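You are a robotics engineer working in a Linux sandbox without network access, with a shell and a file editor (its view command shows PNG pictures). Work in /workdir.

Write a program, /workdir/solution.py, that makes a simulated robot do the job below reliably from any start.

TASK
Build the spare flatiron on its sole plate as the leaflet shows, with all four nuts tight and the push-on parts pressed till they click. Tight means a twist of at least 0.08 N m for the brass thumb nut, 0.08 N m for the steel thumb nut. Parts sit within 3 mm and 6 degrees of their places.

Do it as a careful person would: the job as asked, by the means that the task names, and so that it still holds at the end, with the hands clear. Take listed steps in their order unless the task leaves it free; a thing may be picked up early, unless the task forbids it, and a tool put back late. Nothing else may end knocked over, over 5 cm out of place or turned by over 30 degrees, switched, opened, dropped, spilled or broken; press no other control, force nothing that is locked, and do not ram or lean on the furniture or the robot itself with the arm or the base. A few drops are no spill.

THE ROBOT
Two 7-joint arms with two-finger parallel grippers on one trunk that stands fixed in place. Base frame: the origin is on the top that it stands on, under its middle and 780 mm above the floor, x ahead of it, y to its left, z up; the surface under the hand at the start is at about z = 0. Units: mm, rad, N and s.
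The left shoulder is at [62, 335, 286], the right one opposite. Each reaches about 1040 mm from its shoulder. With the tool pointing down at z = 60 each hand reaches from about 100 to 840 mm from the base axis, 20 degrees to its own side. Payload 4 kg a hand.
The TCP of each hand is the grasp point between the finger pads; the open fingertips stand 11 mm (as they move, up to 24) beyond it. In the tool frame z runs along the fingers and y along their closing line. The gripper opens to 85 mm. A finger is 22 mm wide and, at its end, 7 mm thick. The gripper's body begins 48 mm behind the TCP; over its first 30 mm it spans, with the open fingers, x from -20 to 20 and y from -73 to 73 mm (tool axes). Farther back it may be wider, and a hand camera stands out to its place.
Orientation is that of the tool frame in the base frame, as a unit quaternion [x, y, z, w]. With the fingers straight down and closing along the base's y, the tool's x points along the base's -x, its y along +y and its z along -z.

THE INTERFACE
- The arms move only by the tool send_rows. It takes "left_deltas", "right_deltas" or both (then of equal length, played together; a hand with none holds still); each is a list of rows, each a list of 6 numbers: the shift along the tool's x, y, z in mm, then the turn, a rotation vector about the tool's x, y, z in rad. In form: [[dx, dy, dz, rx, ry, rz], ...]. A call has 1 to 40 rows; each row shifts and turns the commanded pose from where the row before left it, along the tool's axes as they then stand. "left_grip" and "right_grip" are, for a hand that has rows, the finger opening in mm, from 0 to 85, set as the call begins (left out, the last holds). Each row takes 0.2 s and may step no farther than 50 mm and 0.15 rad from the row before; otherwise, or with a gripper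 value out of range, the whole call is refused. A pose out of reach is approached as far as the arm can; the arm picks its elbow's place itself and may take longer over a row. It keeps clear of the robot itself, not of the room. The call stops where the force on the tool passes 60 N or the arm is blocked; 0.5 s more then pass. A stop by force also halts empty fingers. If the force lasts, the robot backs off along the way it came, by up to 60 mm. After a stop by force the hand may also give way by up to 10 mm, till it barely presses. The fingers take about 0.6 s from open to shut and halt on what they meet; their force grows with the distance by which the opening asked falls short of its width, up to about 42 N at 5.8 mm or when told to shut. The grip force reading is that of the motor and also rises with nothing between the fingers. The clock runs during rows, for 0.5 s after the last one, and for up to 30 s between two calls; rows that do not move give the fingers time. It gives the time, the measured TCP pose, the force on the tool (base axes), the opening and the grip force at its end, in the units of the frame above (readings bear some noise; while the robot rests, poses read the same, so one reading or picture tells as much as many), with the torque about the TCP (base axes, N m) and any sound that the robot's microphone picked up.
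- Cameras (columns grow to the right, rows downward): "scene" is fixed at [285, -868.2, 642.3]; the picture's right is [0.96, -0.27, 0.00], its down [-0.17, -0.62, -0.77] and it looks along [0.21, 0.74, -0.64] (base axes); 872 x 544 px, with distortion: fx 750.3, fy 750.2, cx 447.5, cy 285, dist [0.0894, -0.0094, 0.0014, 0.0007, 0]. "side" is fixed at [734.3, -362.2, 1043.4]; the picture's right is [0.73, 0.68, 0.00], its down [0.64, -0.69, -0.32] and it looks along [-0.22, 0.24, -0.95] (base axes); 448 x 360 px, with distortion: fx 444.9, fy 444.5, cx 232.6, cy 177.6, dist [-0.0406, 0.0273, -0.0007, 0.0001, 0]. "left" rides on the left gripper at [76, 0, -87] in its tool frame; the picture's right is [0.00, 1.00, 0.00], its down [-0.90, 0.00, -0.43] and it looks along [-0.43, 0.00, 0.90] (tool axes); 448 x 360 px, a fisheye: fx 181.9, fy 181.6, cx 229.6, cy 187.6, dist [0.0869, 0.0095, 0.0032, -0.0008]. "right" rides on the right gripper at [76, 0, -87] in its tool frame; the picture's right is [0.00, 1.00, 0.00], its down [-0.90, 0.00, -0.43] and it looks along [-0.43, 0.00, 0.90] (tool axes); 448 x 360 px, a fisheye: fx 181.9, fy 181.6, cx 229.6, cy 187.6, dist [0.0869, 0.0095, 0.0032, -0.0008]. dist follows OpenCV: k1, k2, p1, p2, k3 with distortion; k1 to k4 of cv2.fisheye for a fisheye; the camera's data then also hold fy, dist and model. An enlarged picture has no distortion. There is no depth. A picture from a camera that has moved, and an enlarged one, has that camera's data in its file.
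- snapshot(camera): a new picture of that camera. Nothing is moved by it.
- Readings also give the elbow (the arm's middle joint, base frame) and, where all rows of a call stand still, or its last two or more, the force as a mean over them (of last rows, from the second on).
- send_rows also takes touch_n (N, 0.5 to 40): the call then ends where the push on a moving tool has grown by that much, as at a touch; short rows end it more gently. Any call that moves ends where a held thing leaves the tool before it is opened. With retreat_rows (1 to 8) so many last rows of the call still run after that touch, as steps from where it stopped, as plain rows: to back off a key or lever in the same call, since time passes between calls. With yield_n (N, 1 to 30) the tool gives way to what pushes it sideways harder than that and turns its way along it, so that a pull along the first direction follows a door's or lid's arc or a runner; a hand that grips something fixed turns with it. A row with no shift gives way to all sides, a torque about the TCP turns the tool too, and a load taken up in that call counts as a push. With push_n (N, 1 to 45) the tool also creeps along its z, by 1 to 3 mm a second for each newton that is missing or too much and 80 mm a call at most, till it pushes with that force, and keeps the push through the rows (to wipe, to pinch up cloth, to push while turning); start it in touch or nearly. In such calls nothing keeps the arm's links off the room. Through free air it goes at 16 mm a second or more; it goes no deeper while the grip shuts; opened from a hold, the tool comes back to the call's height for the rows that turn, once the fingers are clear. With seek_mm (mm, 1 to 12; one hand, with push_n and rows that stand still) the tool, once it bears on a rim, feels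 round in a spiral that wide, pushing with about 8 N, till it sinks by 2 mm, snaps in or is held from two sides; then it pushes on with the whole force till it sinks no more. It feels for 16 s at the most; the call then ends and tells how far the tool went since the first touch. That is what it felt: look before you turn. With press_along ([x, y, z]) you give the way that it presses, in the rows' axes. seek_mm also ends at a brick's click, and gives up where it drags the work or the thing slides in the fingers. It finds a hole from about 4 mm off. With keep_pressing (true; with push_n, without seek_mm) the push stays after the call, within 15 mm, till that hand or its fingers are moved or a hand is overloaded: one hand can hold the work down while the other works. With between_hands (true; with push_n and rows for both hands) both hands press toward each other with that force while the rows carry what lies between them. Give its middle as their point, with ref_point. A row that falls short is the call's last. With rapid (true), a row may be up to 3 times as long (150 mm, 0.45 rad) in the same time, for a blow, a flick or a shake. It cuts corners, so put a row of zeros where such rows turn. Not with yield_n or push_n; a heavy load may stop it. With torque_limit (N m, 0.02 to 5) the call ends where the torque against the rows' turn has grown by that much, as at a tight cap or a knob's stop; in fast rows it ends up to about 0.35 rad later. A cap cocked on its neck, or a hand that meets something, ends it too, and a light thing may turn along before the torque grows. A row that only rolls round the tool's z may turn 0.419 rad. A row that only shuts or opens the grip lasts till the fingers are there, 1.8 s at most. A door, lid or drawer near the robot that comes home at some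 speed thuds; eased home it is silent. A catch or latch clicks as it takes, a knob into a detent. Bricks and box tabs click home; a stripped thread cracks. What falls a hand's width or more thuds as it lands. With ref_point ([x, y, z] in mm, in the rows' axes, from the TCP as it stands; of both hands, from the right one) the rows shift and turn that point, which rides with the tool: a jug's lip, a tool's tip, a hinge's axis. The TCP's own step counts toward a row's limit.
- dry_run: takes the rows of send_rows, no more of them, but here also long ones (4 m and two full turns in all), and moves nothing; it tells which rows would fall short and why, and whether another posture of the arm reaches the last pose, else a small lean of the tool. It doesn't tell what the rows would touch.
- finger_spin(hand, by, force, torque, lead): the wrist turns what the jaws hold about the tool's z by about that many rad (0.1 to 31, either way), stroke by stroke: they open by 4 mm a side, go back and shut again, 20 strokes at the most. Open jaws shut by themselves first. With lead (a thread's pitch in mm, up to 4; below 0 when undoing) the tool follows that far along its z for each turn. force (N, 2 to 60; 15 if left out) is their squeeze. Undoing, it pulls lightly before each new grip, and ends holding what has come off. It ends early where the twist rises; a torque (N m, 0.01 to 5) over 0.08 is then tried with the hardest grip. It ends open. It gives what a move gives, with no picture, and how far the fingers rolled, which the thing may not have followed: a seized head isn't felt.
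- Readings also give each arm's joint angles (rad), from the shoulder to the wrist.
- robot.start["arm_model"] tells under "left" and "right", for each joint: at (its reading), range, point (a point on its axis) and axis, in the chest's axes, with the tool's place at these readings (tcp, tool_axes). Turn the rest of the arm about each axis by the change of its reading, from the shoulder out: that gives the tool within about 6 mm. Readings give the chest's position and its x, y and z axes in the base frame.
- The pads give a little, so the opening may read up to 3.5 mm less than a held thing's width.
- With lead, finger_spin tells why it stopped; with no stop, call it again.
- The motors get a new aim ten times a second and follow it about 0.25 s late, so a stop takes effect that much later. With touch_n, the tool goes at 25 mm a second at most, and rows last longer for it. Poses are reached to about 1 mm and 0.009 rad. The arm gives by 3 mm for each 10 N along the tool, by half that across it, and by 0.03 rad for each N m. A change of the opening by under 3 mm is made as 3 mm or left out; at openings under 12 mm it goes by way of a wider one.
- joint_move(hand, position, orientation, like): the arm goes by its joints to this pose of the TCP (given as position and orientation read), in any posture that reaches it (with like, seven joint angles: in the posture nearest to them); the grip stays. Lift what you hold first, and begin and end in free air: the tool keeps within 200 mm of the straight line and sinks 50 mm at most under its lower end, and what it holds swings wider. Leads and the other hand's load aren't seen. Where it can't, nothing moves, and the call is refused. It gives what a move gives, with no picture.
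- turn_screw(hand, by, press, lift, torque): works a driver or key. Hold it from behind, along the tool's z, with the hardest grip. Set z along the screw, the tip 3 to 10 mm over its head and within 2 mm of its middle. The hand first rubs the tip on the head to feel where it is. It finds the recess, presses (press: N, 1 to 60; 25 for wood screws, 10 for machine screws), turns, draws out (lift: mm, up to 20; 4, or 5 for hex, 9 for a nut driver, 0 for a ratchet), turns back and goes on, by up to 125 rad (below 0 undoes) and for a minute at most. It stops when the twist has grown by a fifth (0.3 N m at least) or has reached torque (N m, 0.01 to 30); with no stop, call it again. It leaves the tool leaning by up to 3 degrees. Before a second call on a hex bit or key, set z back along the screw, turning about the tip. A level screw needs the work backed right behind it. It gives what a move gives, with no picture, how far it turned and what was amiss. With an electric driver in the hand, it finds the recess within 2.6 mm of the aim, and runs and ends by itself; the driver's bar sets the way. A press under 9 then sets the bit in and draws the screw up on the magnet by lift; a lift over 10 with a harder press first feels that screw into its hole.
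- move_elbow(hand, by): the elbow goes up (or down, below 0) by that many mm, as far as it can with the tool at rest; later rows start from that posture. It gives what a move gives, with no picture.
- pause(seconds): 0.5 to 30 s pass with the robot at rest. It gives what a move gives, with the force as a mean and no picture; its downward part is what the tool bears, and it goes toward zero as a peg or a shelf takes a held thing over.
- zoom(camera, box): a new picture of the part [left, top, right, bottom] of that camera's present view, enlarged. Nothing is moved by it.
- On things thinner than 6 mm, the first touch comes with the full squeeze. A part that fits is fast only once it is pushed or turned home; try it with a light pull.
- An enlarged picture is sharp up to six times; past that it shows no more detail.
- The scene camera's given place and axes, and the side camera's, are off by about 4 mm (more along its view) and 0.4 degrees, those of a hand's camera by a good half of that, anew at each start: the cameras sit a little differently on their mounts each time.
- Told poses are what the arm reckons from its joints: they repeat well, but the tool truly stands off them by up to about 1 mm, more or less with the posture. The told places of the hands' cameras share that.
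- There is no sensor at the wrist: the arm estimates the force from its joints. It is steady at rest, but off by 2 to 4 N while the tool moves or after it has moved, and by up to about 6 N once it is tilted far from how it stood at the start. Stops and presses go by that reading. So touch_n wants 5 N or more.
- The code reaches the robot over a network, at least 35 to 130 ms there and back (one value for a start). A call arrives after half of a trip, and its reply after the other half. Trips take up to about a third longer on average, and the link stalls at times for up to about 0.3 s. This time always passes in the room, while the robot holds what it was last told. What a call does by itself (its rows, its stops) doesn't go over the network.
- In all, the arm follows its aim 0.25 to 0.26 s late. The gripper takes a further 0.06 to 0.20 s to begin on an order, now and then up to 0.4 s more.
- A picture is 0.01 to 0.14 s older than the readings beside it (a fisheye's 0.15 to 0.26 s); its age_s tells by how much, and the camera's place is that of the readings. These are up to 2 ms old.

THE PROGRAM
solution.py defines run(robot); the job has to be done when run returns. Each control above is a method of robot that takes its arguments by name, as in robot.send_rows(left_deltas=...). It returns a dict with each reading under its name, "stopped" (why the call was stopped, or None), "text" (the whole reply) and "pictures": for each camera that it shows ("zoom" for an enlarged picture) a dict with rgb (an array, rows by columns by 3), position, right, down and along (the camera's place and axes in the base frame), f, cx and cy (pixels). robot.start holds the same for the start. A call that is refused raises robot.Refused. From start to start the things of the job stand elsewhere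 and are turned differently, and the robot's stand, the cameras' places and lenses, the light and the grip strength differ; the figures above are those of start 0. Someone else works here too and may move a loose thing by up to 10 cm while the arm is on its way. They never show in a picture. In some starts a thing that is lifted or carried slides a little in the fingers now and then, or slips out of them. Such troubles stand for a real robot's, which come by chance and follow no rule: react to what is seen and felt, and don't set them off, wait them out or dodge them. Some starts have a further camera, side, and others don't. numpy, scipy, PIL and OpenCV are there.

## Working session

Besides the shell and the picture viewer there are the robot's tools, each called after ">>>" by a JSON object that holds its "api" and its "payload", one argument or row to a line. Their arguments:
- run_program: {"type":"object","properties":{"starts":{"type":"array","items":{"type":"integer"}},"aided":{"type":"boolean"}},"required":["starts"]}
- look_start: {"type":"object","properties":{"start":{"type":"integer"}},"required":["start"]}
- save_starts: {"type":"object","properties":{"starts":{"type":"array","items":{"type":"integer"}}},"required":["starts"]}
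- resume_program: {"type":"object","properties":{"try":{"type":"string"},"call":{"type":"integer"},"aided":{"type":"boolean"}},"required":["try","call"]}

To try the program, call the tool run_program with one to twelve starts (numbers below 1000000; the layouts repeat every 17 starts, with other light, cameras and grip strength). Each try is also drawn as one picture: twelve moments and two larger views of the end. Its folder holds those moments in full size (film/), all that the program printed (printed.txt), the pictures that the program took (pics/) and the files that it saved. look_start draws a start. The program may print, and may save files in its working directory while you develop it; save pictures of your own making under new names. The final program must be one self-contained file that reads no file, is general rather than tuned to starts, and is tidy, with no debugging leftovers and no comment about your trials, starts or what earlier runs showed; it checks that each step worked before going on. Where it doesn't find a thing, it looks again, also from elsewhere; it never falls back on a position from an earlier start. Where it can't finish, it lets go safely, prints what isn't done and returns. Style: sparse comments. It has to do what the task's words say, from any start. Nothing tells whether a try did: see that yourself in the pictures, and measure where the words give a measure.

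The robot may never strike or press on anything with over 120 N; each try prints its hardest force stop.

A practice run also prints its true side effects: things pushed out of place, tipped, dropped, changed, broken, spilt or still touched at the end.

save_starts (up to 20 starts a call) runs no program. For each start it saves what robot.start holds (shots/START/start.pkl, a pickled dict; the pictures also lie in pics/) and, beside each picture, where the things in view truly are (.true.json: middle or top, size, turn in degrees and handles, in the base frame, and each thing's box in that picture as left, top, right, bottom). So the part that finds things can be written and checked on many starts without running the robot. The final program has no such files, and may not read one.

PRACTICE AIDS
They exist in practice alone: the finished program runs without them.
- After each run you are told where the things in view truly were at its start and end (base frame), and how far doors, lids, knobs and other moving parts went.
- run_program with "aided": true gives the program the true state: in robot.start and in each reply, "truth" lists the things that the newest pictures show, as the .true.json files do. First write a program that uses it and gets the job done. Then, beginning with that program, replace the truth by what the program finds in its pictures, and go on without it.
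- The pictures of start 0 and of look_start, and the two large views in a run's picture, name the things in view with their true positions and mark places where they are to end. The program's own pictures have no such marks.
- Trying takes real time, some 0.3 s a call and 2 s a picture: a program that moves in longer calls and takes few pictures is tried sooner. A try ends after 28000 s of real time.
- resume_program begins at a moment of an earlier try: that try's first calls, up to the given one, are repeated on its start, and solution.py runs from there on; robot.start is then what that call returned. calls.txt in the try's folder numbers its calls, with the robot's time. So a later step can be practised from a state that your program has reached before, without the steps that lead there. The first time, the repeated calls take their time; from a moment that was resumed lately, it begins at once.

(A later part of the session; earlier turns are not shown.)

```bash
cd /workdir; cat src/h_job.py src/z_run.py
```

```text
class Builder(Scout):
    def __init__(self, rig):
        super().__init__(rig)
        self.built, self.clicks, self.adrift, self.threaded, self.tried = {}, 0, 0, False, []

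    def seat_of(self, step):
        return (self.built[step.host] if step.host else self.sole).pose @ step.seat

    @property
    def clicked(self):
        return self.rig.clicks > self.clicks

    def observe(self, arm, kind, T):
        if kind.large:
            spots = [((x, 0, kind.size[2] * (0.5 if kind is HANDLE else 1)), 46 if kind is HANDLE else 40) for x in (48, -52)]
        else:
            spots = [(kind.middle, kind.radius + 9)]
        return [view for point, radius in spots for view in self.look(arm, carry(T, point), radius)]

    def views_from(self, arm, body, hover, opening):
        """Pictures of the body from beside the hover pose and from it."""
        balls = gripper_balls(5 * round(opening / 5), 25)
        aside = self.vantage(arm, hover, [(-55, 0, -10), (0, 50, -10), (0, -50, -10), (0, 0, -60)], balls)
        self.take_over(arm)
        views = []
        for k, T in enumerate([*aside[:1], hover]):
            if k:
                self.go(arm, T, still=3)
            else:
                self.travel(arm, T, grip=opening, still=3)
            views += self.observe(arm, body.kind, body.pose)
        return views

    # Planning

    def plan_seat(self, step, body):
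        kind = body.kind
        straight = kind.turns or kind.fit == 'screw' or body.tilt < 0.7

        def wanted(hold, way):
            return hold is kind.holds[0] and (angle(way, -Z) < 0.01 if straight else 0.6 < angle(way, -Z) < 1.6)

        def goals(grasp):
            spins = [0, np.pi][:kind.turns] or HEADINGS
            return np.array([self.seat_of(step) @ pose(turn(Z, a)) @ grasp.spin for a in spins]), 0

        grasps = [g for g in self.world.grasps(body, wanted, 9) if g.sink < 0.05 - GAP]
        return self.world.choose(grasps, goals, self.active, step.rise + 12)

    def spots(self, body):
        """Free places on the board, well within reach."""
        world = self.world
        hx, hy = BOARD_HALF - 45 - 0.4 * body.kind.radius
        places = carry(world.board.pose, [(x, y, 0) for x in np.arange(-hx, hx, 20) for y in np.arange(-hy, hy, 20)])
        free = np.min([b.shape.distance(carry(inv(b.pose), places + [0, 0, 4])) for b in world.bodies if b is not body], 0)
        away = np.linalg.norm(places - self.sole.pose[:3, 3], axis=1)
        chosen = []
        for k in np.argsort(away / 12 - np.minimum(free - body.kind.radius, 45)):
            if len(chosen) < 4 and all(np.linalg.norm(places[k] - c) > 70 for c in chosen):
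                chosen.append(places[k])
        return chosen

    def spare_goals(self, body, R):
        """For a grasp, the free places at which it can put the part down turned to R, and their bonus."""
        kind, world = body.kind, self.world
        places = np.array([resting(kind, turn(Z, a) @ R, p) for p in self.spots(body) for a in HEADINGS[::2]])
        free = world.clearance(places, kind.balls, bodies=[b for b in world.bodies if b is not body], cap=20)
        bonus = np.where(free > 12, -0.2 * (np.arange(len(places)) // 12), -99)
        if abs(R[2, 2]) < 0.5:
            ways = unit(-places[:, :3, 2] - Z)
            lines = unit(np.cross(ways, Z))
            hands = np.array([pose(np.c_[np.cross(y, z), y, z], T[:3, 3]) for y, z, T in zip(lines, ways, places)])
            bonus += 5 * np.max([world.postures(arm, hands @ pose(turn(Z, a)))[1]
                                 for arm in self.rig.arms for a in (0, np.pi)], 0) - 5

        def goals(grasp):
            here, width = places @ grasp.spin, grasp.hold.width
            ends = [(x, y * width / 2, tip(width)) for x in (PAD_HALF, -PAD_HALF) for y in (1, -1)]
            drop = max(0, world.floors[1] + GAP - carry(here[0] @ grasp.inner, ends)[:, 2].min())
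            return np.array([lifted(T, drop) for T in here]), bonus - 0.1 * drop - 99 * (drop > 4)

        return goals

    def plan_move(self, body, R):
        """A grasp and a free place to put the part down, turned to R."""
        def wanted(hold, way):
            if body.kind.turns == 0:
                return abs(angle(way, -Z) - angle(R[2], Z)) < 1.0 and (hold.line is None or abs(R[2, 2]) < 0.5)
            return abs(hold.line @ R[2]) < 0.1 and angle(R @ way, -Z) < 1.0

        grasps = self.world.grasps(body, wanted, 0.5 * (R[2, 2] > 0.9))
        return self.world.choose(grasps, self.spare_goals(body, R), self.active, 30)

    def plan(self, step, body):
        """The next grasp, and whether it takes the part to its seat; if not, nearer to upright or to a handier place."""
        grasp = self.plan_seat(step, body)
        if grasp:
            return grasp, True
        now = at_rest(body.kind, body.pose[:3, :3])[2, 2]
        for R in sorted(rests(body.kind), key=lambda R: -R[2, 2]):
            grasp = self.plan_move(body, R) if R[2, 2] > now - 0.1 else None
            if grasp:
                return grasp, False
        raise Trouble('there is no way to grasp it')

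    # Picking and putting down

    def hover(self, grasp):
        depth = (carry(inv(grasp.inner), grasp.body.shape.corners)[:, 2]).min()
        return backed(grasp.pose, np.clip(tip(grasp.hold.width) - depth + 14, 30, 65))

    def measure(self, grasp):
        """Brings the hand over the part and fits its pose anew."""
        body, screens = grasp.body, self.screens(grasp.body)
        views = self.views_from(grasp.arm, body, self.hover(grasp), grasp.opening)
        found = Body(body.kind, refined(body, views, screens, self.world.floors, 6))
        score = credit(found, views, screens)
        say('measure', body.kind.name, found.middle - body.middle, np.degrees(rotvec(found.pose[:3, :3] @ body.pose[:3, :3].T)), score, np.degrees(found.tilt))  #dev
        show('pick ' + body.kind.name, views, [(body, found.pose)])  #dev
        if score < 0.3:
            raise Trouble('the part is not where it was')
        body.pose = found.pose

    def pick(self, grasp):
        arm, body, hold = grasp.arm, grasp.body, grasp.hold
        self.go(arm, self.hover(grasp), backed(grasp.pose, 25), grip=grasp.opening)
        for force in (8, 12):
            arm.move(grasp.pose, step=5, touch_n=force)
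            if apart(arm.pose, grasp.pose)[0] < 2:
                arm.grip(0)
                break
        say('grip', arm.width, arm.reading('finger_force'), arm.reading('contact_force'), (inv(grasp.pose) @ arm.pose)[:3, 3])  #dev
        if abs(arm.width - hold.width) > 3.5:
            arm.grip(grasp.opening)
            arm.move(self.hover(grasp), step=15)
            raise Trouble('the fingers did not close on the part')
        held = inv(arm.pose) @ body.pose
        line = held[:3, :3] @ hold.line if hold.line is not None else unit(Y - held[:3, 2] * held[1, 2])
        R = swing(line * np.sign(line[1]), Y) @ held[:3, :3]
        grasp.inner = inv(pose(R, carry(held, hold.middle) * [1, 0, 1] - R @ hold.middle))
        self.held = grasp

    def check_hold(self):
        """Fits the part's pose in the hand; tells whether it still sits as it was taken."""
        grasp = self.held
        arm, body, was, pivot = grasp.arm, grasp.body, inv(grasp.inner), grasp.hold.middle
        views = self.observe(arm, body.kind, arm.pose @ was)
        for view in views:
            view.camera, view.screens = arm.mount, [(view.screens[0][0], np.eye(4), 0.6)]
        fits = [fit(body.shape, was, views, reaches + (2, 1.5, 1, 0.7, 0.5, 0.5), spread, pivot=pivot)
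                for reaches, spread in (((), [0.6, 0.3, 0.4, 0.006, 0.02, 0.006]), ((7, 5, 4, 3), [2, 0.3, 2, 0.006, 0.15, 0.006]))]
        scores = [support(body.shape, T, views) for T in fits]
        slid = scores[1] > scores[0] + 0.12
        T = fits[int(slid)]
        for F, s in zip(fits, scores): say('  held', carry(F, pivot) - carry(was, pivot), np.degrees(rotvec(F[:3, :3] @ was[:3, :3].T)), s, arm.width)  #dev
        show('held ' + body.kind.name, views, [(body, T)])  #dev
        if max(scores) > 0.3:
            grasp.inner = inv(T)
        distance, twist = apart(T @ shift(*pivot), was @ shift(*pivot))
        return max(scores) > 0.3 and distance < 2 and twist < 0.09

    def let_go(self):
        grasp, self.held = self.held, None
        grasp.body.pose = grasp.arm.pose @ inv(grasp.inner)
        grasp.arm.move(grip=grasp.opening, still=2)
        self.go(grasp.arm, self.hover(grasp), step=15)

    def put_down(self):
        grasp = self.held
        arm, body = grasp.arm, grasp.body
        self.travel(arm, lifted(grasp.goal, 20) @ grasp.inner, still=3)
        self.check_hold()
        target = lifted(grasp.goal, -4) @ grasp.inner
        self.go(arm, lifted(target, 18), step=10)
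        for force in (6, 9):
            arm.move(target, step=3, touch_n=force)
            if arm.pose[2, 3] < target[2, 3] + 7:
                break
        say('put down', (arm.pose @ inv(grasp.inner) - grasp.goal)[:3, 3], arm.reading('contact_force'))  #dev
        self.let_go()
        place = np.r_[body.middle[:2], self.world.floor(body.middle)]
        body.pose, body.sure = resting(body.kind, at_rest(body.kind, body.pose[:3, :3]), place), False

    def set_aside(self):
        """Puts the held part down at a free place, upright if that can be done."""
        grasp, options = self.held, [(-20, self.held.body.pose)]
        for R in rests(grasp.body.kind):
            merit, goal = self.world.best_goal(grasp.arm, grasp, self.spare_goals(grasp.body, R), 30)
            options.append((merit + 5 * R[2, 2], goal))
        grasp.goal = max(options, key=lambda o: o[0])[1]
        self.put_down()

    def recover(self, body):
        """Gets the hand empty and clear, and looks afresh round where the part was last."""
        arm, point = self.active or self.rig.arms[0], body and body.middle
        arm.move(grip=None if self.held else arm.width + 8, still=5)
        if self.held and not self.holding():
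            point = carry(arm.pose @ inv(self.held.inner), body.kind.middle)
            point[2], self.held = self.world.floors[1] + 15, None
        arm.move(lifted(arm.aim, 15 if self.held else 40), step=10, touch_n=20)
        if self.held:
            self.set_aside()
            point = body.middle
        if body:
            body.sure = False
            if body in self.world.bodies and np.linalg.norm(body.middle - point) > 30:
                self.world.bodies.remove(body)
            self.look_round(point, 125)

    # Seating

    def aim_at_pins(self, step, spin):
        """Looks at the pins from both sides and fits the pose of the part that bears them."""
        grasp = self.held
        arm, body = grasp.arm, grasp.body
        host = self.built[step.host] if step.host else self.sole
        hover = lifted(self.seat_of(step) @ spin, step.rise + 12) @ grasp.inner
        out = 28 + (body.kind.size[1] if body.kind.large else grasp.hold.width) * 0.65
        offsets = [(0, out, 0), (0, -out, 0), (-out, 0, 0), (0, out, -30), (0, -out, -30), (0, 0, -50)]
        places = self.vantage(arm, hover, offsets, gripper_balls(grasp.opening, grasp.hold.width), [body])[:2]
        views = []
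        for k, T in enumerate(sorted(places, key=lambda T: apart(T, arm.aim)[0])):
            if k:
                self.go(arm, T, step=24, still=3)
            else:
                self.travel(arm, T, still=3)
            pins = carry(host.pose, step.pins - [0, 0, 4])
            if np.linalg.norm(pins[0] - pins[-1]) < 40:
                pins = [pins.mean(0)]
            for view in [view for pin in pins for view in self.look(arm, pin, 16 if len(step.pins) == len(pins) else 26)]:
                view.screens.append((body.shape, view.tool @ inv(grasp.inner), 1.0))
                views.append(view)
        screens, pivot = self.screens(host, body), step.pins.mean(0)
        spread = [1.5, 1.5, 0.7, 1e-4, 1e-4, 0.01 if len(step.pins) > 1 else 1e-4]
        fits = [fit(host.shape, host.pose, views, wide + (2.5, 2, 1.5, 1, 0.7, 0.5, 0.4), spread, screens=screens, pivot=pivot)
                for wide in ((), (8, 6, 4, 3))]
        score, T = max(((support(host.shape, T, views, screens) - 0.1 * k, T) for k, T in enumerate(fits)), key=lambda f: f[0])
        say('pins', carry(T, pivot) - carry(host.pose, pivot), np.degrees(rotvec(T[:3, :3] @ host.pose[:3, :3].T)), score, len(views))  #dev
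        show('pins ' + body.kind.name, views, [(host, T)], screens)  #dev
        if score < 0.3:
            self.adrift += 1
            raise Trouble('its pins are not where they were')
        self.displace(self.fixed, T @ inv(host.pose))

    def seat(self, step):
        """Lowers the held part over its pins and lets go once it is on them."""
        grasp = self.held
        arm, kind = grasp.arm, step.kind
        spin = pose((inv(self.seat_of(step)) @ grasp.goal)[:3, :3])
        for last in (False, True):
            self.aim_at_pins(step, spin)
            home = self.seat_of(step) @ spin
            self.go(arm, lifted(home, step.rise + 8) @ grasp.inner, step=24, still=3)
            if not self.check_hold():
                raise Trouble('the part slid in the fingers')
            self.go(arm, lifted(home, step.rise + 3) @ grasp.inner, step=4)
            deep = 2.0 if kind.fit == 'loose' else step.rise - 2.5
            for force in (6, 10):
                arm.move(lifted(home, -4) @ grasp.inner, step=4, touch_n=force)
                height = (arm.pose @ inv(grasp.inner) - home)[2, 3]
                say('touch', (arm.pose @ inv(grasp.inner) - home)[:3, 3], arm.reading('contact_force'))  #dev
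                if height < deep:
                    break
            if kind.fit == 'push' and height < step.rise + 1 and not self.clicked:
                arm.press((8, 16, 24))
                height = (arm.pose @ inv(grasp.inner) - home)[2, 3]
            if not self.holding():
                raise Trouble('the part left the fingers')
            if self.clicked or height < deep or last and height < step.rise - (0.5 if kind.fit == 'push' else 3):
                return self.let_go()
            self.go(arm, lifted(home, step.rise + 12) @ grasp.inner, step=6)
        raise Trouble('it does not go over its pins')

    def is_on(self, step, body, highest):
        """Whether the part is on its pins, the right way round, and at most so far above its seat."""
        T = inv(self.seat_of(step)) @ body.pose
        yaw = wrap(body.kind.turns * heading(T[:3, 0])) / max(body.kind.turns, 1)
        return np.hypot(*T[:2, 3]) < 2.8 and -3 < T[2, 3] < highest and max(angle(T[:3, 2], Z), abs(yaw)) < 0.1

    def over(self, body, width, lift):
        """The handiest arm and downward pose with the fingertips so far over the part's top, or as near as is free."""
        top = carry(body.pose, (0, 0, 64 if body.kind is HANDLE else body.kind.size[2])) + (tip(width) + lift) * Z
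        raises = np.repeat([0, 15, 30, 45, 60] if lift else [0], len(HEADINGS))
        poses = np.array([pose(downward(a), top + h * Z) for a, h in zip(np.resize(HEADINGS, len(raises)), raises)])
        free = self.world.clearance(poses, gripper_balls(width, width), [] if lift else [body], 8) / 2 - raises / 20
        options = []
        for arm in self.rig.arms:
            merit = 2 * self.world.postures(arm, poses)[1] + free - [0.4 * apart(arm.aim, T)[1] for T in poses]
            options.append((merit.max() + (arm is self.active), arm, poses[merit.argmax()]))
        return max(options, key=lambda o: o[0])[1:]

    def inspect(self, step, body, arm, hover, opening):
        """Fits the pose of a part that should be on its pins; gives its height over its seat."""
        views, screens = self.views_from(arm, body, hover, opening), self.screens(body)
        seat = self.seat_of(step)
        if body.kind.turns != 1:
            spin = heading((inv(seat) @ body.pose)[:3, 0])
            seat = seat @ pose(turn(Z, np.pi * round(spin / np.pi) if body.kind.turns else spin))
        lean = 1e-3 if body.kind.fit == 'screw' else 0.02
        fits = [fit(body.shape, T, views, (3, 2.5, 2, 1.5, 1, 0.7, 0.5, 0.5), [1.5, 1.5, 3, lean, lean, 0.02], screens=screens)
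                for T in (seat, lifted(seat, 2.5), lifted(seat, 5), pose(seat[:3, :3], body.pose[:3, 3]))]
        score, body.pose = max(((support(body.shape, T, views, screens), T) for T in fits), key=lambda f: f[0])
        say('inspect', (body.pose - seat)[:3, 3], np.degrees(rotvec(body.pose[:3, :3] @ seat[:3, :3].T)), score)  #dev
        show('inspect ' + body.kind.name, views, [(body, body.pose)], screens)  #dev
        seen = score > 0.3 and self.is_on(step, body, step.rise)
        if not seen and not self.clicked:
            raise Trouble('it is not on its pins')
        body.pose = pose(seat[:3, :3], (body.pose if seen else seat)[:3, 3])
        return (body.pose - seat)[2, 3]

    def press_home(self, body):
        """Presses on the part's top with the shut fingertips."""
        arm, T = self.over(body, 0, 0)
        self.take_over(arm)
        self.travel(arm, lifted(T, 45), grip=0, still=3)
        self.go(arm, lifted(T, 8), step=10, still=2)
        arm.move(lifted(T, -8), step=3, touch_n=6)
        say('top', (arm.pose - T)[:3, 3])  #dev
        if not self.clicked:
            arm.press((12, 22, 32, 40, 47, 53))
        self.go(arm, lifted(T, 25), step=10)

    def fasten(self, step, body):
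        """Checks that a part that is not a nut sits down, pressing it till it clicks where it has to."""
        for presses in range(3):
            height = self.inspect(step, body, *self.over(body, 50, 20), 50)
            if step.kind.fit == 'loose' or self.clicked or presses == 2:
                break
            self.press_home(body)
        if height > 2.5 and not self.clicked:
            raise Trouble('it stands too high')

    # Tightening

    def plan_strokes(self, body, hub, balls):
        """The arm, the first heading and the length of the longest strokes that meet nothing."""
        yaws = np.arange(63) * 2 * np.pi / 63
        poses = np.array([pose(downward(-a), hub) for a in yaws])
        free = np.min([self.world.clearance(p, balls, [body]) for p in (poses, poses + shift(0, 0, 12) - np.eye(4))], 0) > 2
        options = []
        for arm in self.rig.arms:
            q, room = (v[:, 0] for v in arm.solve(poses, [0.0])[:2])
            good = np.tile(free & (room > 0.45), 2)
            for k in range(len(yaws)):
                n = min(np.argmin(np.r_[good[k:], False]) - 1, 28)
                merit = n + 12 * (arm is self.rig.arms[0]) - abs(q[(k + n // 2) % len(yaws), 6])
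                if n > 5:
                    options.append((merit, arm, -yaws[k], n * yaws[1]))
        if not options:
            raise Trouble('there is no room to turn the nut')
        return max(options, key=lambda o: o[0])[1:]

    def tighten(self, step, body):
        """Runs the nut down. It is tight once it stays at its seat while the gripping fingers slip round it."""
        width, seat = step.kind.holds[0].width, self.seat_of(step)
        opening, level = width + 8, seat[2, 3] + 2 + tip(width)
        arm, yaw, stroke = self.plan_strokes(body, np.r_[body.pose[:2, 3], level], gripper_balls(opening, width))
        say('strokes', arm.side, np.degrees(yaw), stroke)  #dev
        hover = pose(downward(yaw), np.r_[body.pose[:2, 3], level + step.kind.size[2] + 14])
        height = self.inspect(step, body, arm, hover, opening)
        for _ in range(5):
            start, last = pose(downward(yaw), np.r_[body.pose[:2, 3], level]), height < 2
            self.go(arm, start, step=6)
            due, gone = 2 * np.pi * (1.6 if last else height / THREAD - 0.3), 0.0
            while gone < due:
                turned = arm.roll(start, stroke, 0.3, width - 3)
                arm.roll(start @ pose(turn(Z, turned)), -turned, 0.3, opening)
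                self.mind_elbow(arm)
                gone += max(turned, 0.3)
                nut_truth(self, arm, body, last)  #dev
            if last:
                arm.roll(start, min(stroke, 0.9), 0.06, 0)
                arm.move(grip=opening, still=4)
            self.go(arm, lifted(arm.aim, hover[2, 3] - level), step=15)
            before, height = height, self.inspect(step, body, arm, hover, opening)
            self.threaded = height < 4
            say('nut', before, height, gone / 2 / np.pi)  #dev
            if last and before - height < THREAD * gone / (2 * np.pi) - 0.9:
                return
        raise Trouble('it does not come tight')

    # The job

    def advance(self, step, body):
        """Takes the part one move nearer to its seat; tells whether it is on its pins."""
        if self.is_on(step, body, 2.5 if step.kind.fit == 'loose' else step.rise - 1):
            return True
        for again in (False, True):
            grasp, direct = self.plan(step, body)
            self.tried = [(grasp.arm, grasp.pose)]
            distance, twist = apart(grasp.arm.aim, self.hover(grasp))
            if not again or distance > 25 or twist > 0.4:
                self.measure(grasp)
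        say('plan', direct, grasp.arm.side, 'w', grasp.hold.width, 'tool', grasp.pose[:3, 2], 'sink', grasp.sink, 'goal', (grasp.goal @ grasp.inner)[:3, [0, 2]].T.ravel())  #dev
        self.pick(grasp)
        if direct:
            self.seat(step)
        else:
            self.put_down()
        return direct

    def build(self, name):
        step, body, trouble = LEAFLET[name], None, None
        self.clicks, self.adrift, self.threaded, self.world.shunned = self.rig.clicks, 0, False, []
        for _ in range(14):
            fast = self.clicked or self.threaded
            try:
                if trouble:
                    self.recover(None if fast else body)
                    trouble = None
                if self.adrift > 1:
                    self.adrift = 0
                    self.survey()
                if not fast:
                    body = None
                    body = self.find(step.kind)
                if fast or self.advance(step, body):
                    (self.tighten if step.kind.fit == 'screw' else self.fasten)(step, body)
                    self.built[name] = body
                    self.fixed.append(body)
                    return
            except Trouble as error:
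                trouble, self.world.shunned, self.tried = str(error), self.world.shunned + self.tried, []
                say('TROUBLE', name, trouble[:150])  #dev
        raise Hopeless(trouble or 'it cannot be brought upright')

    def withdraw(self):
        """Puts down whatever is held and takes both hands clear."""
        if self.holding():
            try:
                self.set_aside()
            except Trouble:
                self.active.move(lifted(self.active.aim, -200), step=5, touch_n=8)
                self.active.grip(self.active.width + 15)
        self.held = None
        for arm in sorted(self.rig.arms, key=lambda arm: arm is not self.active):
            try:
                self.park(arm)
            except Trouble:
                arm.move(lifted(arm.aim, 100), step=10, touch_n=20)


def run(robot):
    rig, builder, reason = Rig(robot), None, None
    try:
        builder = Builder(rig)
        builder.prepare()
        for name in LEAFLET:
            checkpoint(name, builder)  #dev
            builder.build(name)
    except (Hopeless, Trouble, robot.Refused) as error:
        reason = error
    if builder:
        checkpoint('end', builder)  #dev
        builder.withdraw()
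    left = [name for name in LEAFLET if not builder or name not in builder.built]
    print(f'Not done: {", ".join(left)} ({reason}).' if left else 'The iron is built.')
```

```bash
cd /workdir; cat dev/data.py dev/base.py dev/truth.py dev/t_find.py; echo ------; cat dev/hooks.py; cat /tmp/g1.txt /tmp/g2.txt; ls runs/020_start0
```

```text
exec(open('/workdir/dev/v.py').read()); exec(open('/workdir/dev/truth.py').read())
STARTS=(0,2,4,5,6,7,8,10,11,13,14,15)
def survey_data(n):
    V=[v for r in records(f'018_start{n}/../018_start{n}') for v in thaw(r)[0]]
    B0=pickle.load(open(f'/workdir/runs/018_start{n}/truth.pkl','rb'))[1]@shift(0,-7.5,0)
    return V,fit(BOARD.shape,B0,V,(4,3,2,1,1),[3,3,.3,1e-4,1e-4,.01])
import numpy as np, cv2, time, pickle
from scipy.spatial.transform import Rotation as Rot

def pose(R, p):
    T = np.eye(4); T[:3,:3] = R; T[:3,3] = p
    return T
def rv(v): return Rot.from_rotvec(v).as_matrix()
def down(yaw):
    c, s = np.cos(yaw), np.sin(yaw)
    return np.array([[c, s, 0], [s, -c, 0], [0, 0, -1.]])
class B:
    def __init__(s, robot):
        s.robot = robot; s.r = robot.start; s.log = []
    def T(s, h):
        return pose(Rot.from_quat(s.r[h+'_orientation']).as_matrix(), s.r[h+'_position'])
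    def call(s, name, **k):
        t = time.time()
        r = getattr(s.robot, name)(**k)
        if 'left_position' in r: s.r = r
        s.dt = time.time() - t
        return r
    def rows(s, A, Bt, step=40, ang=0.14):
        w = Rot.from_matrix(A[:3,:3].T @ Bt[:3,:3]).as_rotvec()
        d = Bt[:3,3] - A[:3,3]
        n = max(1, int(np.ceil(max(np.linalg.norm(d)/step, np.linalg.norm(w)/ang))))
        return [list((A[:3,:3] @ rv(w*i/n)).T @ d / n) + list(w/n) for i in range(n)]
    def go(s, h, T, step=40, grip=None, **k):
        rows = s.rows(s.T(h), T, step)
        if grip is not None: k[h+'_grip'] = grip
        r = s.call('send_rows', **{h+'_deltas': [[float(x) for x in q] for q in rows]}, **k)
        E = np.linalg.inv(T) @ s.T(h)
        if r['stopped'] or [k for k in r if 'reach' in k]: print('go', h, len(rows), 'err', (s.T(h)[:3,3]-T[:3,3]).round(2), Rot.from_matrix(E[:3,:3]).as_rotvec().round(4), 'F', r[h+'_contact_force'], 'w', r[h+'_width'], 'q', r[h+'_joint angles'], 't', r['time_s'], 'real', round(s.dt,2), r['stopped'], [k for k in r if 'reach' in k])
        return r
    def zoom(s, h, box):
        r = s.call('zoom', camera=h, box=box)
        p = r['pictures']['zoom']
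        print('zoom', box, p['rgb'].shape, p['f'], p['cx'], p['cy'], p['along'], 'real', round(s.dt,2), [t['name'] for t in r.get('truth', [])])
        s.log.append(dict(h=h, T=s.T(h), pic=p, truth=r.get('truth'), width=s.r[h+'_width']))
        return p
    def cam(s, h):
        p = s.robot.start['pictures'][h]
        T0 = pose(Rot.from_quat(s.robot.start[h+'_orientation']).as_matrix(), s.robot.start[h+'_position'])
        C0 = pose(np.array([p['right'], p['down'], p['along']]).T, p['position'])
        return s.T(h) @ np.linalg.inv(T0) @ C0
    def look(s, h, P, half, tag=None):
        p = s.robot.start['pictures'][h]; C = s.cam(h)
        q = C[:3,:3].T @ (np.array(P, float) - C[:3,3]); d = np.linalg.norm(q)
        th = np.arctan2(np.hypot(q[0], q[1]), q[2]); k = p['dist']
        rd = th*(1+k[0]*th**2+k[1]*th**4+k[2]*th**6+k[3]*th**8)/max(np.hypot(q[0], q[1]),1e-9)
        u, v = p['cx']+p['f']*rd*q[0], p['cy']+p['fy']*rd*q[1]
        r = max(half/d*p['f'], 16)
        box = [int(max(0,u-r)), int(max(0,v-r)), int(min(448,u+r)), int(min(360,v+r))]
        try: r = s.call('zoom', camera=h, box=box)
        except s.robot.Refused as e:
            print('refused', box, e); return
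        s.log.append(dict(h=h, T=s.T(h), pic=r['pictures']['zoom'], tag=tag, box=box, width=s.r[h+'_width'], q=s.r[h+'_joint angles']))
    def save(s, name='log.pkl'):
        pickle.dump(s.log, open(name, 'wb'))
TRUE_KINDS = {'element': ELEMENT, 'plate': PLATE, 'spacer': SPACER, 'thermostat': THERMOSTAT, 'block': BLOCK, 'cover': COVER,
              'deck': DECK, 'spindle': SPINDLE, 'fuse': FUSE, 'knob': KNOB, 'handle': HANDLE, 'bulb': BULB, 'lens': CAP, 'guard': SLEEVE}
def true_kind(t):
    w = t['name'].split()
    return (BRASS if w[0] == 'brass' else STEEL) if w[-1] == 'nut' else TRUE_KINDS.get(w[-1])
def true_poses(t):
    k = true_kind(t)
    out = []
    for sign in ((1, -1) if t['tilt'] > 3 else (1,)):
        R = turn(Z, rad(t['yaw'])) @ turn(X, sign * rad(t['tilt']))
        out.append(pose(R, np.array(t['centre']) - R @ k.middle))
    return k, out
def shot_truth(n):
    T = {}
    for f in glob.glob(f'/workdir/shots/{n}/pics/*.true.json'):
        t = json.load(open(f))
        for x in (t if isinstance(t, list) else t['things']): T[(x['name'], tuple(x['centre']))] = x
    return list(T.values())
def true_world(rig, things):
    el = [t for t in things if 'element' in t['name']][0]
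    o = np.array(el['centre']) - [244, -152, 18]; o[2] = 0
    I = pose(turn(Z, rad(45)), np.array([477, -25, 16]) + o)
    world = World(rig.arms, I @ inv(SOLE_PLACE))
    sole, jig = Body(SOLE, I), Body(JIG, world.board.pose)
    world.bodies = [sole, jig]
    for t in things:
        k, Ts = true_poses(t)
        if 3 < t['tilt'] < 60:
            p = carry(inv(world.board.pose), t['centre']); a = int(np.argmax(np.abs(p[:2]) - BOARD_HALF))
            out = world.board.pose[:3, a] * np.sign(p[a]); R = turn(np.cross(Z, out), rad(t['tilt'])) @ turn(Z, rad(t['yaw']))
            Ts = [pose(R, np.array(t['centre']) - R @ k.middle)]
        b = Body(k, Ts[-1]); b.guesses = Ts; world.bodies.append(b)
    if things and [t for t in things if t['centre'] == [749, -26, 22]]:
        R = swing(Z, turn(Z, rad(-2.2)) @ [8.9, 26, 0]); world.bodies.append(Body(CAP, pose(R, (790.1, 144.9, 18.5))))
        R = swing(Z, [34.4, -12, 0]); world.bodies.append(Body(SLEEVE, pose(R, (791.5, 98.6, 17))))
        h = [b for b in world.bodies if b.kind is HANDLE][0]; h.pose = h.guesses[0]
    B = Builder(rig); B.world, B.sole, B.fixed = world, sole, [sole, jig]
    return B
exec(open('/workdir/dev/data.py').read())
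ALL=[s.kind for s in LEAFLET.values()]
res={}
for n in map(int,sys.argv[1:]):
    V,B=survey_data(n); g=balance(V,B)
    for v in V: v.gains=g
    t=time.time(); search.options=[]; tr=shot_truth(n)
    known=[Body(JIG,B),Body(SOLE,B@SOLE_PLACE)]
    W=World([],B); W.bodies=known; F,leads=search(V,W,ALL,np.array([[-440,-225],[440,180]]),False); line=f' leads {len(leads)}'
    for k in dict.fromkeys(ALL):
        tk=[x for x in tr if true_kind(x) is k]; tc=np.array([x['centre'] for x in tk]).reshape(-1,3)
        mine=[b for b in F if b.kind is k]; line+=' '+k.name.split()[-1][:4]
        for b in mine:
            d=np.linalg.norm(tc-b.middle,axis=1) if len(tc) else None
            line+=f' {b.score*100:.0f}'+('' if d is None else f'!FAR{d.min():.0f}' if d.min()>3 else f'!T{np.degrees(b.tilt):.0f}/{tk[d.argmin()]["tilt"]}' if abs(np.degrees(b.tilt)-tk[d.argmin()]['tilt'])>7 else '')
        if len(mine)<ALL.count(k): line+=' !MISSING'
        r=[s for s,b in search.options if b.kind is k and all(np.linalg.norm(b.middle-m.middle)>k.radius for m in mine)]
        line+=f'({max(r+[0])*100:.0f})'
    print(n,f'{time.time()-t:.0f}s',line,flush=True)
    pickle.dump([(k,b.pose) for b in F for k,o in globals().items() if o is b.kind and k.isupper()],open(f'/tmp/found{n}.pkl','wb'))
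------
import pickle, time, json, glob, io, base64, traceback
np.set_printoptions(suppress=True, linewidth=220, precision=2)
DEV = dict(calls=0, t=0.0, t0=time.time(), views=0, log=open('log.txt', 'a'), truth={})
def say(*a):
    print(f"[{DEV['calls']} {DEV['t']:.0f}s]", *[np.round(x, 2) if isinstance(x, (np.ndarray, float, np.floating)) else x for x in a], file=DEV['log'], flush=True)
def trace(name, args, reply):
    DEV['calls'] += 1
    DEV['t'] = reply.get('time_s', DEV['t'])
    if reply.get('truth'): DEV['seen'] = [t for t in DEV.get('seen', []) if all(t['name'] != u['name'] or 'nut' in t['name'] and np.linalg.norm(np.subtract(t['centre'], u['centre'])) > 8 for u in reply['truth'])] + reply['truth']
    for t in reply.get('truth') or []: DEV['truth'].setdefault(t['name'], []).append((DEV['calls'], t['centre'], t['yaw'], t['tilt']))
    short = {k: (f'{len(v)} rows' if 'deltas' in k else v) for k, v in args.items()}
    known = ('left_', 'right_', 'chest', 'time_s', 'text', 'pictures', 'truth', 'stopped')
    extra = {k: v for k, v in reply.items() if not k.startswith(known) and 'joints allow' not in k and 'of its own' not in k}
    side = args.get('hand') or args.get('camera') or ('left' if 'left_deltas' in args else 'right')
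    with open('trace.txt', 'a') as f:
        print(DEV['calls'], f"{DEV['t']:.1f} real {time.time() - DEV['t0']:.0f} cpu {time.process_time():.0f}", name, short, '->', reply.get('stopped'),
              *[reply.get(f'{side}_{k}') for k in ('position', 'contact_force', 'width', 'joint angles', 'elbow')], extra, file=f)
    if name in ('finger_spin',) or 'push_n' in args or reply.get('stopped') and 'as much as was' not in reply['stopped'] or 'sound' in reply['text'] or any(w in reply['text'] for w in ('click', 'leant', 'out of reach', 'heard', 'thud')):
        say('   reply', name, short, '|', (reply.get('stopped') or '')[:90], '|', ' ; '.join(l for l in reply['text'].split('\n') if not l.startswith(known) and 'joints allow' not in l))
class Keep(pickle.Pickler):
    def persistent_id(self, o):
        return self.table.get(id(o))
def dev_table(robot):
    g, t = globals(), {'robot': robot}
    for n, o in list(g.items()):
        if isinstance(o, type) and o.__module__ == Kind.__module__: t[n] = o
        if isinstance(o, Kind):
            t[n] = o; t[n + '.shape'] = o.shape
            for i, h in enumerate(o.holds): t[f'{n}.{i}'] = h
    return t
def dump(o, robot=None):
    b = io.BytesIO(); p = Keep(b); p.table = {id(v): k for k, v in dev_table(robot).items() if v is not None}; p.dump(o)
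    return b.getvalue()
def load(f, robot=None):
    t = dev_table(robot); u = pickle.Unpickler(f); u.persistent_load = lambda k: t[k]
    return u.load()
def show(tag, views, bodies, screens=()):
    names = {id(o): n for n, o in globals().items() if isinstance(o, Kind)}
    shapes = {id(o.shape): n for n, o in globals().items() if isinstance(o, Kind)}
    def scr(L): return [(shapes.get(id(s), 'fingers'), T, m) for s, T, m in L]
    rec = dict(tag=tag, call=DEV['calls'], bodies=[(names[id(b.kind)], T) for b, T in bodies if id(b.kind) in names], screens=scr(screens), views=[
        dict(png=cv2.imencode('.png', v.rgb)[1], f=v.f, fy=v.fy, cx=v.cx, cy=v.cy, dist=v.dist, model='fisheye' if v.fisheye else '', camera=v.camera, tool=getattr(v, 'tool', None), subject=getattr(v, 'subject', None), gains=getattr(v, 'gains', None),
             width=getattr(v, 'width', 85), side=getattr(v, 'side', ''), screens=scr(v.screens)) for v in views])
    with open('views.pkl', 'ab') as f: pickle.dump(rec, f)
    say(f"   views #{DEV['views']} {tag}"); DEV['views'] += 1
def checkpoint(tag, builder):
    now, builder.rig.now = builder.rig.now, {k: v for k, v in builder.rig.now.items() if k != 'pictures'}
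    open(f"state_{DEV['calls']:04d}_{tag.replace(' ', '_')}.pkl", 'wb').write(dump(builder, builder.rig.robot))
    builder.rig.now = now
    say('=====', tag, f"real {time.time() - DEV['t0']:.0f} cpu {time.process_time():.0f}")
def resumed(robot):
    if not globals().get('STATE'): return None
    b = load(io.BytesIO(base64.b64decode(STATE)), robot); DEV['calls'] = STATE_CALL
    b.rig.now = {**b.rig.now, **robot.start}
    for arm in b.rig.arms: arm.follow()
    return b
def report(tag, found, leads, views, screens):
    line = ''
    for b in found:
        ts = [t for t in DEV.get('seen', []) if true_kind(t) is b.kind]
        t = min(ts, key=lambda t: np.linalg.norm(t['centre'] - b.middle)) if ts else None
        d = np.linalg.norm(t['centre'] - b.middle) if t else 0
        line += f" {b.kind.name.replace(' ', '_')}:{b.score * 100:.0f}/t{np.degrees(b.tilt):.0f}" + (f"!FAR{d:.0f}" if d > 3 else f"!T{t['tilt']}" if t and min(abs(np.degrees(b.tilt) - t['tilt']), abs(180 - np.degrees(b.tilt) - t['tilt'])) > 8 else '')
    say(tag, len(views), line, '| leads', *[f"{b.kind.name.split()[0]}:{b.score * 100:.0f}" for b in leads if len(views) < 3 or b.kind not in [f.kind for f in found]])
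    search.options = []
    show(tag, views, [(b, b.pose) for b in found], screens)
def nut_truth(B, arm, body, last):
    if last and DEV.get('seen'):
        arm.look(body.middle, 20)
        t = min(DEV['seen'], key=lambda t: np.linalg.norm(t['centre'] - body.middle))
        say('  nut truth', t['centre'][2], t['yaw'])
calls.txt
film
film.png
log.txt
pics
printed.txt
solution.py
state_0018_element.pkl
state_0111_plate.pkl
state_0142_left_brass_nut.pkl
state_0265_right_brass_nut.pkl
state_0495_spacer.pkl
state_0551_thermostat.pkl
state_0627_spindle.pkl
state_0688_block.pkl
state_0724_fuse.pkl
state_0764_cover.pkl
state_0799_deck.pkl
state_0830_front_steel_nut.pkl
state_0962_rear_steel_nut.pkl
state_1051_knob.pkl
state_1102_handle.pkl
state_1201_bulb.pkl
state_1418_sleeve.pkl
state_1506_cap.pkl
state_1579_end.pkl
trace.txt
views.pkl
```

```bash
cd /workdir; cat /tmp/g1.txt /tmp/g2.txt; ls -la data; for n in 0 2 4 5 10 14; do tail -1 runs/020_start$n/trace.txt | cut -c1-60; done; grep -n "TROUBLE" runs/020_start*/log.txt | cut -d: -f1,3- | sed 's/runs.020_//; s/.log.txt//' | awk '{k=$1; $1="";$2=""; print substr(k,1,8) $0}' | sort | uniq -c
```

```text
total 1224
drwxr-xr-x  2 agent agent   4096 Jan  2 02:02 .
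drwxr-xr-x 10 agent agent   4096 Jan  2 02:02 ..
-rw-r--r--  1 agent agent 650352 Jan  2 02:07 020_start0.pkl
-rw-r--r--  1 agent agent 592447 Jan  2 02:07 020_start2.pkl
1589 3046.5 real 5336 cpu 352 send_rows {'right_deltas': '11
2050 4058.2 real 6571 cpu 562 send_rows {'right_deltas': '1 
1331 2440.0 real 4731 cpu 210 send_rows {'right_deltas': '15
2266 4560.4 real 7755 cpu 489 send_rows {'right_deltas': '19
1374 2616.4 real 4737 cpu 218 send_rows {'right_deltas': '11
782 1637.9 real 2647 cpu 271 send_rows {'left_deltas': '16 r
      2 start0:[  TROUBLE bulb its pins are not where they were
      1 start0:[  TROUBLE handle the part slid in the fingers
      2 start0:[  TROUBLE right brass nut there is no way to grasp it
      1 start0:[  TROUBLE sleeve the fingers did not close on the part
      1 start0:[  TROUBLE spacer it is not on its pins
      1 start0:[  TROUBLE thermostat the part is not where it was
     14 start10:  TROUBLE cap the arm found no way
      1 start10:  TROUBLE right brass nut the fingers did not close on the part
     14 start14:  TROUBLE thermostat the arm found no way
      1 start2:[  TROUBLE block the fingers did not close on the part
      1 start2:[  TROUBLE block the part slid in the fingers
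      1 start2:[  TROUBLE bulb it does not go over its pins
      4 start2:[  TROUBLE bulb the fingers did not close on the part
      2 start2:[  TROUBLE bulb the part slid in the fingers
      7 start2:[  TROUBLE bulb there is no way to grasp it
      1 start2:[  TROUBLE handle the part slid in the fingers
      1 start2:[  TROUBLE right brass nut there is no way to grasp it
      1 start2:[  TROUBLE thermostat the part slid in the fingers
      1 start4:[  TROUBLE spindle its pins are not where they were
      3 start5:[  TROUBLE block the fingers did not close on the part
      5 start5:[  TROUBLE block the part is not where it was
      1 start5:[  TROUBLE block there is no way to grasp it
      5 start5:[  TROUBLE bulb it does not go over its pins
      1 start5:[  TROUBLE bulb its pins are not where they were
      1 start5:[  TROUBLE bulb the arm found no way
      3 start5:[  TROUBLE bulb the fingers did not close on the part
      2 start5:[  TROUBLE bulb the hand fell short
      1 start5:[  TROUBLE bulb the part left the fingers
      1 start5:[  TROUBLE bulb the part slid in the fingers
      2 start5:[  TROUBLE cover the part left the fingers
      1 start5:[  TROUBLE sleeve its pins are not where they were
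```

```bash
cd /workdir; cat dev/v.py dev/mv.py dev/t_plan.py dev/lib.py dev/x5.py dev/build.py
```

```text
"""v.py RUN cols scale "records" [n]: draws logged views with the fitted outlines -> pics/s.png (n: no outlines)"""
exec(open('/workdir/dev/lib.py').read())
def records(run):
    out=[]
    with open(sorted(glob.glob(f'/workdir/runs/{run}/views.pkl')or glob.glob(f'/workdir/runs/{run}*/views.pkl'))[0],'rb') as f:
        while True:
            try: out.append(pickle.load(f))
            except EOFError: return out
def thaw(r):
    def scr(L,w=85): return [(finger_screen(round(w)) if n=='fingers' else globals()[n].shape,T,m) for n,T,m in L]
    vs=[]
    for d in r['views']:
        v=View(dict(d,rgb=cv2.imdecode(d['png'],1)),d['camera'],scr(d['screens'],d['width'])); v.tool,v.width,v.side=d['tool'],d['width'],d['side']; v.gains=d.get('gains'); v.subject=d.get('subject') if d.get('subject') is not None else v.eye-v.camera[:3,2]*v.eye[2]/v.camera[2,2]; vs.append(v)
    return vs,[(globals()[n],T) for n,T in r['bodies']],scr([s for s in r['screens'] if s[0]!='fingers'])
def draw(v,bodies,screens=(),label='',most=260,colour=(0,255,0)):
    im=v.rgb[...,::-1].copy()
    for k,T in bodies:
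        for u in v.project(visible_edges(k.shape,T,v,[s for s in screens if s[0] is not k.shape or not np.allclose(s[1],T,atol=3)],most)[0]): cv2.circle(im,tuple(np.round(u*16).astype(int)),12,colour,-1,cv2.LINE_AA,4)
    cv2.putText(im,label,(3,16),0,0.55,(255,255,0),1); return im
if __name__=='__main__' and sys.argv[0].endswith('/v.py'):
    R=records(sys.argv[1]); ims=[]
    sel=sys.argv[4]
    for i in (eval(sel) if sel[0] in '[r' and sel[1] not in 'ie' else [i for i,r in enumerate(R) if sel in r['tag']]):
        vs,b,s=thaw(R[i]); ims+=[draw(v,b if len(sys.argv)<6 else [],s,f"{i} {R[i]['tag']}") for v in vs]
    sheet(ims,'/workdir/pics/s.png',int(sys.argv[2]),float(sys.argv[3])); print(len(ims))
"""mv.py cols scale RUN:rec,rec RUN:rec ... -> pics/s.png"""
import sys
args=sys.argv[1:]; sys.argv=['x']
exec(open('/workdir/dev/v.py').read())
ims=[]
for a in args[2:]:
    run,recs=a.split(':'); R=records(run if '_' in run else f'020_start{run}')
    for i in map(int,recs.split(',')):
        vs,b,s=thaw(R[i]); ims+=[draw(v,b,s,f"{run.split('start')[-1]}#{i} {R[i]['tag']}") for v in vs]
sheet(ims,'/workdir/pics/s.png',int(args[0]),float(args[1])); print(len(ims))
exec(open('/workdir/dev/lib.py').read()); exec(open('/workdir/dev/truth.py').read())
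say=lambda *a:None
for n in map(int,sys.argv[1:]):
    rig=Rig(Fake(n)); B=true_world(rig,shot_truth(n)); print('layout',n)
    try:
        for k,T in pickle.load(open(f'/tmp/found{n}.pkl','rb')):
            if k in('CAP','SLEEVE') and n: B.world.bodies.append(Body(globals()[k],T))
    except FileNotFoundError: pass
    for name,step in LEAFLET.items():
        bs=[b for b in B.loose if b.kind is step.kind]
        if not bs: continue
        body=bs[0]; line=f'  {name:16s}'; plain=True
        for k in range(4):
            t=time.time()
            try: g,direct=B.plan(step,body)
            except Trouble: line+=' NO GRASP'; plain=False; break
            G=g.goal@g.inner; dt=time.time()-t; plain&=direct and angle(G[:3,2],-Z)<.1
            line+=f" | {'seat' if direct else 'move'} {g.arm.side[0]} w{g.hold.width:.0f} {np.degrees(angle(g.pose[:3,2],-Z)):.0f}->{np.degrees(angle(G[:3,2],-Z)):.0f} {dt:.1f}s"
            B.active=g.arm; g.arm.aim=G
            if direct: break
            body.pose=resting(body.kind,g.goal[:3,:3],np.r_[carry(g.goal,body.kind.middle)[:2],9])
        body.pose=B.seat_of(step); B.built[name]=body; B.fixed.append(body)
        a,T=B.over(body,50,20); a2,T2=B.over(body,0,0)
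        c=B.world.clearance(T[None],gripper_balls(50,50))[0],B.world.clearance(T2[None],gripper_balls(0,0),[body])[0]
        if not plain or n==0: print(line,*(['over',a.side,round(T[2,3]),np.round(c,1)] if n==0 else []))
import sys,pickle,glob,time,json
import numpy as np
def say(*a): print(*[np.round(x,2) if isinstance(x,(np.ndarray,float,np.floating)) else x for x in a])
def trace(*a): pass
def show(*a,**k): pass
for f in sorted(glob.glob('/workdir/src/[a-y]_*.py')): exec(compile(open(f).read(),f,'exec'))
sys.path.insert(0,'/workdir/dev')
from sheet import sheet
np.set_printoptions(suppress=True,linewidth=200,precision=2)
class Fake:
    Refused=KeyError
    def __init__(s,n): s.start=pickle.load(open(f'/workdir/shots/{n}/start.pkl','rb'))
def report(*a): pass
def run(robot):
    B = resumed(robot)
    if B is None:
        DEV['seen'] = robot.start.get('truth') or []
        B = Builder(Rig(robot)); B.prepare()
    fails = 0
    for name in list(LEAFLET):
        if name in B.built: continue
        checkpoint(name, B)
        try: B.build(name)
        except Exception as e:
            say('FAILED', name, traceback.format_exc()); print('FAILED', name, repr(e)[:80]); fails += 1
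            if fails > 1: break
            try: B.withdraw()
            except Exception: break
    checkpoint('end', B)
    show('end', B.stereo(carry(B.sole.pose, (0, 0, 90)), 110, 170), [])
    B.withdraw()
    print(len(B.built), 'built')
"""build.py MAIN [state file]: solution.py = src + dev hooks + dev/MAIN.py ;  build.py final"""
import sys,glob,base64,re,os
src=''.join(open(f).read() for f in sorted(glob.glob('/workdir/src/[a-y]_*.py')))
if sys.argv[1]=='final':
    out=''.join(l for l in (src+open('/workdir/src/z_run.py').read()).splitlines(True) if not l.rstrip().endswith('#dev'))
else:
    out=src+'\n\n'+open('/workdir/dev/hooks.py').read()+open('/workdir/dev/truth.py').read()
    out+=open('/workdir/src/z_run.py' if sys.argv[1]=='dev' else f'/workdir/dev/{sys.argv[1]}.py').read()
    if len(sys.argv)>2:
        out+=f"\nSTATE={base64.b64encode(open(sys.argv[2],'rb').read())!r}\nSTATE_CALL={int(sys.argv[3] if len(sys.argv)>3 else os.path.basename(sys.argv[2]).split('_')[1])}\n"
compile(out,'solution.py','exec'); open('/workdir/solution.py','w').write(out); print(len(out.splitlines()),'lines')
```

```bash
cd /workdir; export OMP_NUM_THREADS=1 OPENBLAS_NUM_THREADS=1; rm -f pics/s.png; python3 dev/mv.py 4 0.7 0:122,127 4:37; grep -n -B3 -A3 "#122 \|#127 " runs/020_start0/log.txt | cut -c1-200;  grep -n -B6 -A3 "#37 " runs/020_start4/log.txt | cut -c1-200
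```

```text
6
446-[1214 2340s] plan True right w 12 tool [-0. -0. -1.] sink -2.81 goal [ 0.   -0.01  1.   -0.27  0.96  0.01]
447-[1217 2344s] grip 12.0 42.2 [2.  1.7 0.5] [ 0.33 -0.06 -0.07]
448-[1222 2353s] pins [0. 0. 0.] [ 0. -0. -0.] 0.0 2
449:[1222 2353s]    views #122 pins bulb
450-[1222 2353s] TROUBLE bulb its pins are not where they were
451-[1228 2363s]   held [-0.17 -0.07 -0.05] [-0.   -0.4  -0.02] 0.84 12.0
452-[1228 2363s]   held [-0.33 -0.06  0.01] [ 0.   -1.75 -0.02] 0.84 12.0
--
461-[1249 2390s] plan True right w 12 tool [ 0.  0. -1.] sink -2.81 goal [ 0.   -0.01  1.   -0.27  0.96  0.01]
462-[1252 2395s] grip 12.0 41.7 [ 1.8  1.2 -1.2] [-0.   -0.35  0.48]
463-[1257 2402s] pins [0. 0. 0.] [ 0. -0. -0.] 0.0 2
464:[1257 2402s]    views #127 pins bulb
465-[1257 2402s] TROUBLE bulb its pins are not where they were
466-[1262 2410s]   held [ 0.21 -0.03  0.1 ] [ 0.   -0.54 -0.  ] 0.8 12.0
467-[1262 2410s]   held [-0.02 -0.03  0.27] [ 0. -2. -0.] 0.82 12.0
143-[466 873s]    views #35 review
144-[472 889s] measure spindle [0.44 0.03 0.48] [ 0.    0.   -0.11] 0.6 90.0
145-[472 889s]    views #36 pick spindle
146-[472 889s] plan True right w 12 tool [ 0.12 -0.17 -0.98] sink -10.31 goal [-0.1   0.18  0.98 -0.49  0.85 -0.21]
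147-[475 893s] grip 11.7 44.0 [ 0.3 -0.1  1. ] [-0.03 -0.03  0.04]
148-[480 900s] pins [0. 0. 0.] [0. 0. 0.] 0.0 2
149:[480 900s]    views #37 pins spindle
150-[480 900s] TROUBLE spindle its pins are not where they were
151-[485 908s]   held [-0.01  0.02  0.05] [-0.02  0.53 -0.1 ] 0.8 11.7
152-[485 908s]   held [-0.09  0.02  0.16] [-0.02  0.61 -0.1 ] 0.8 11.7
```

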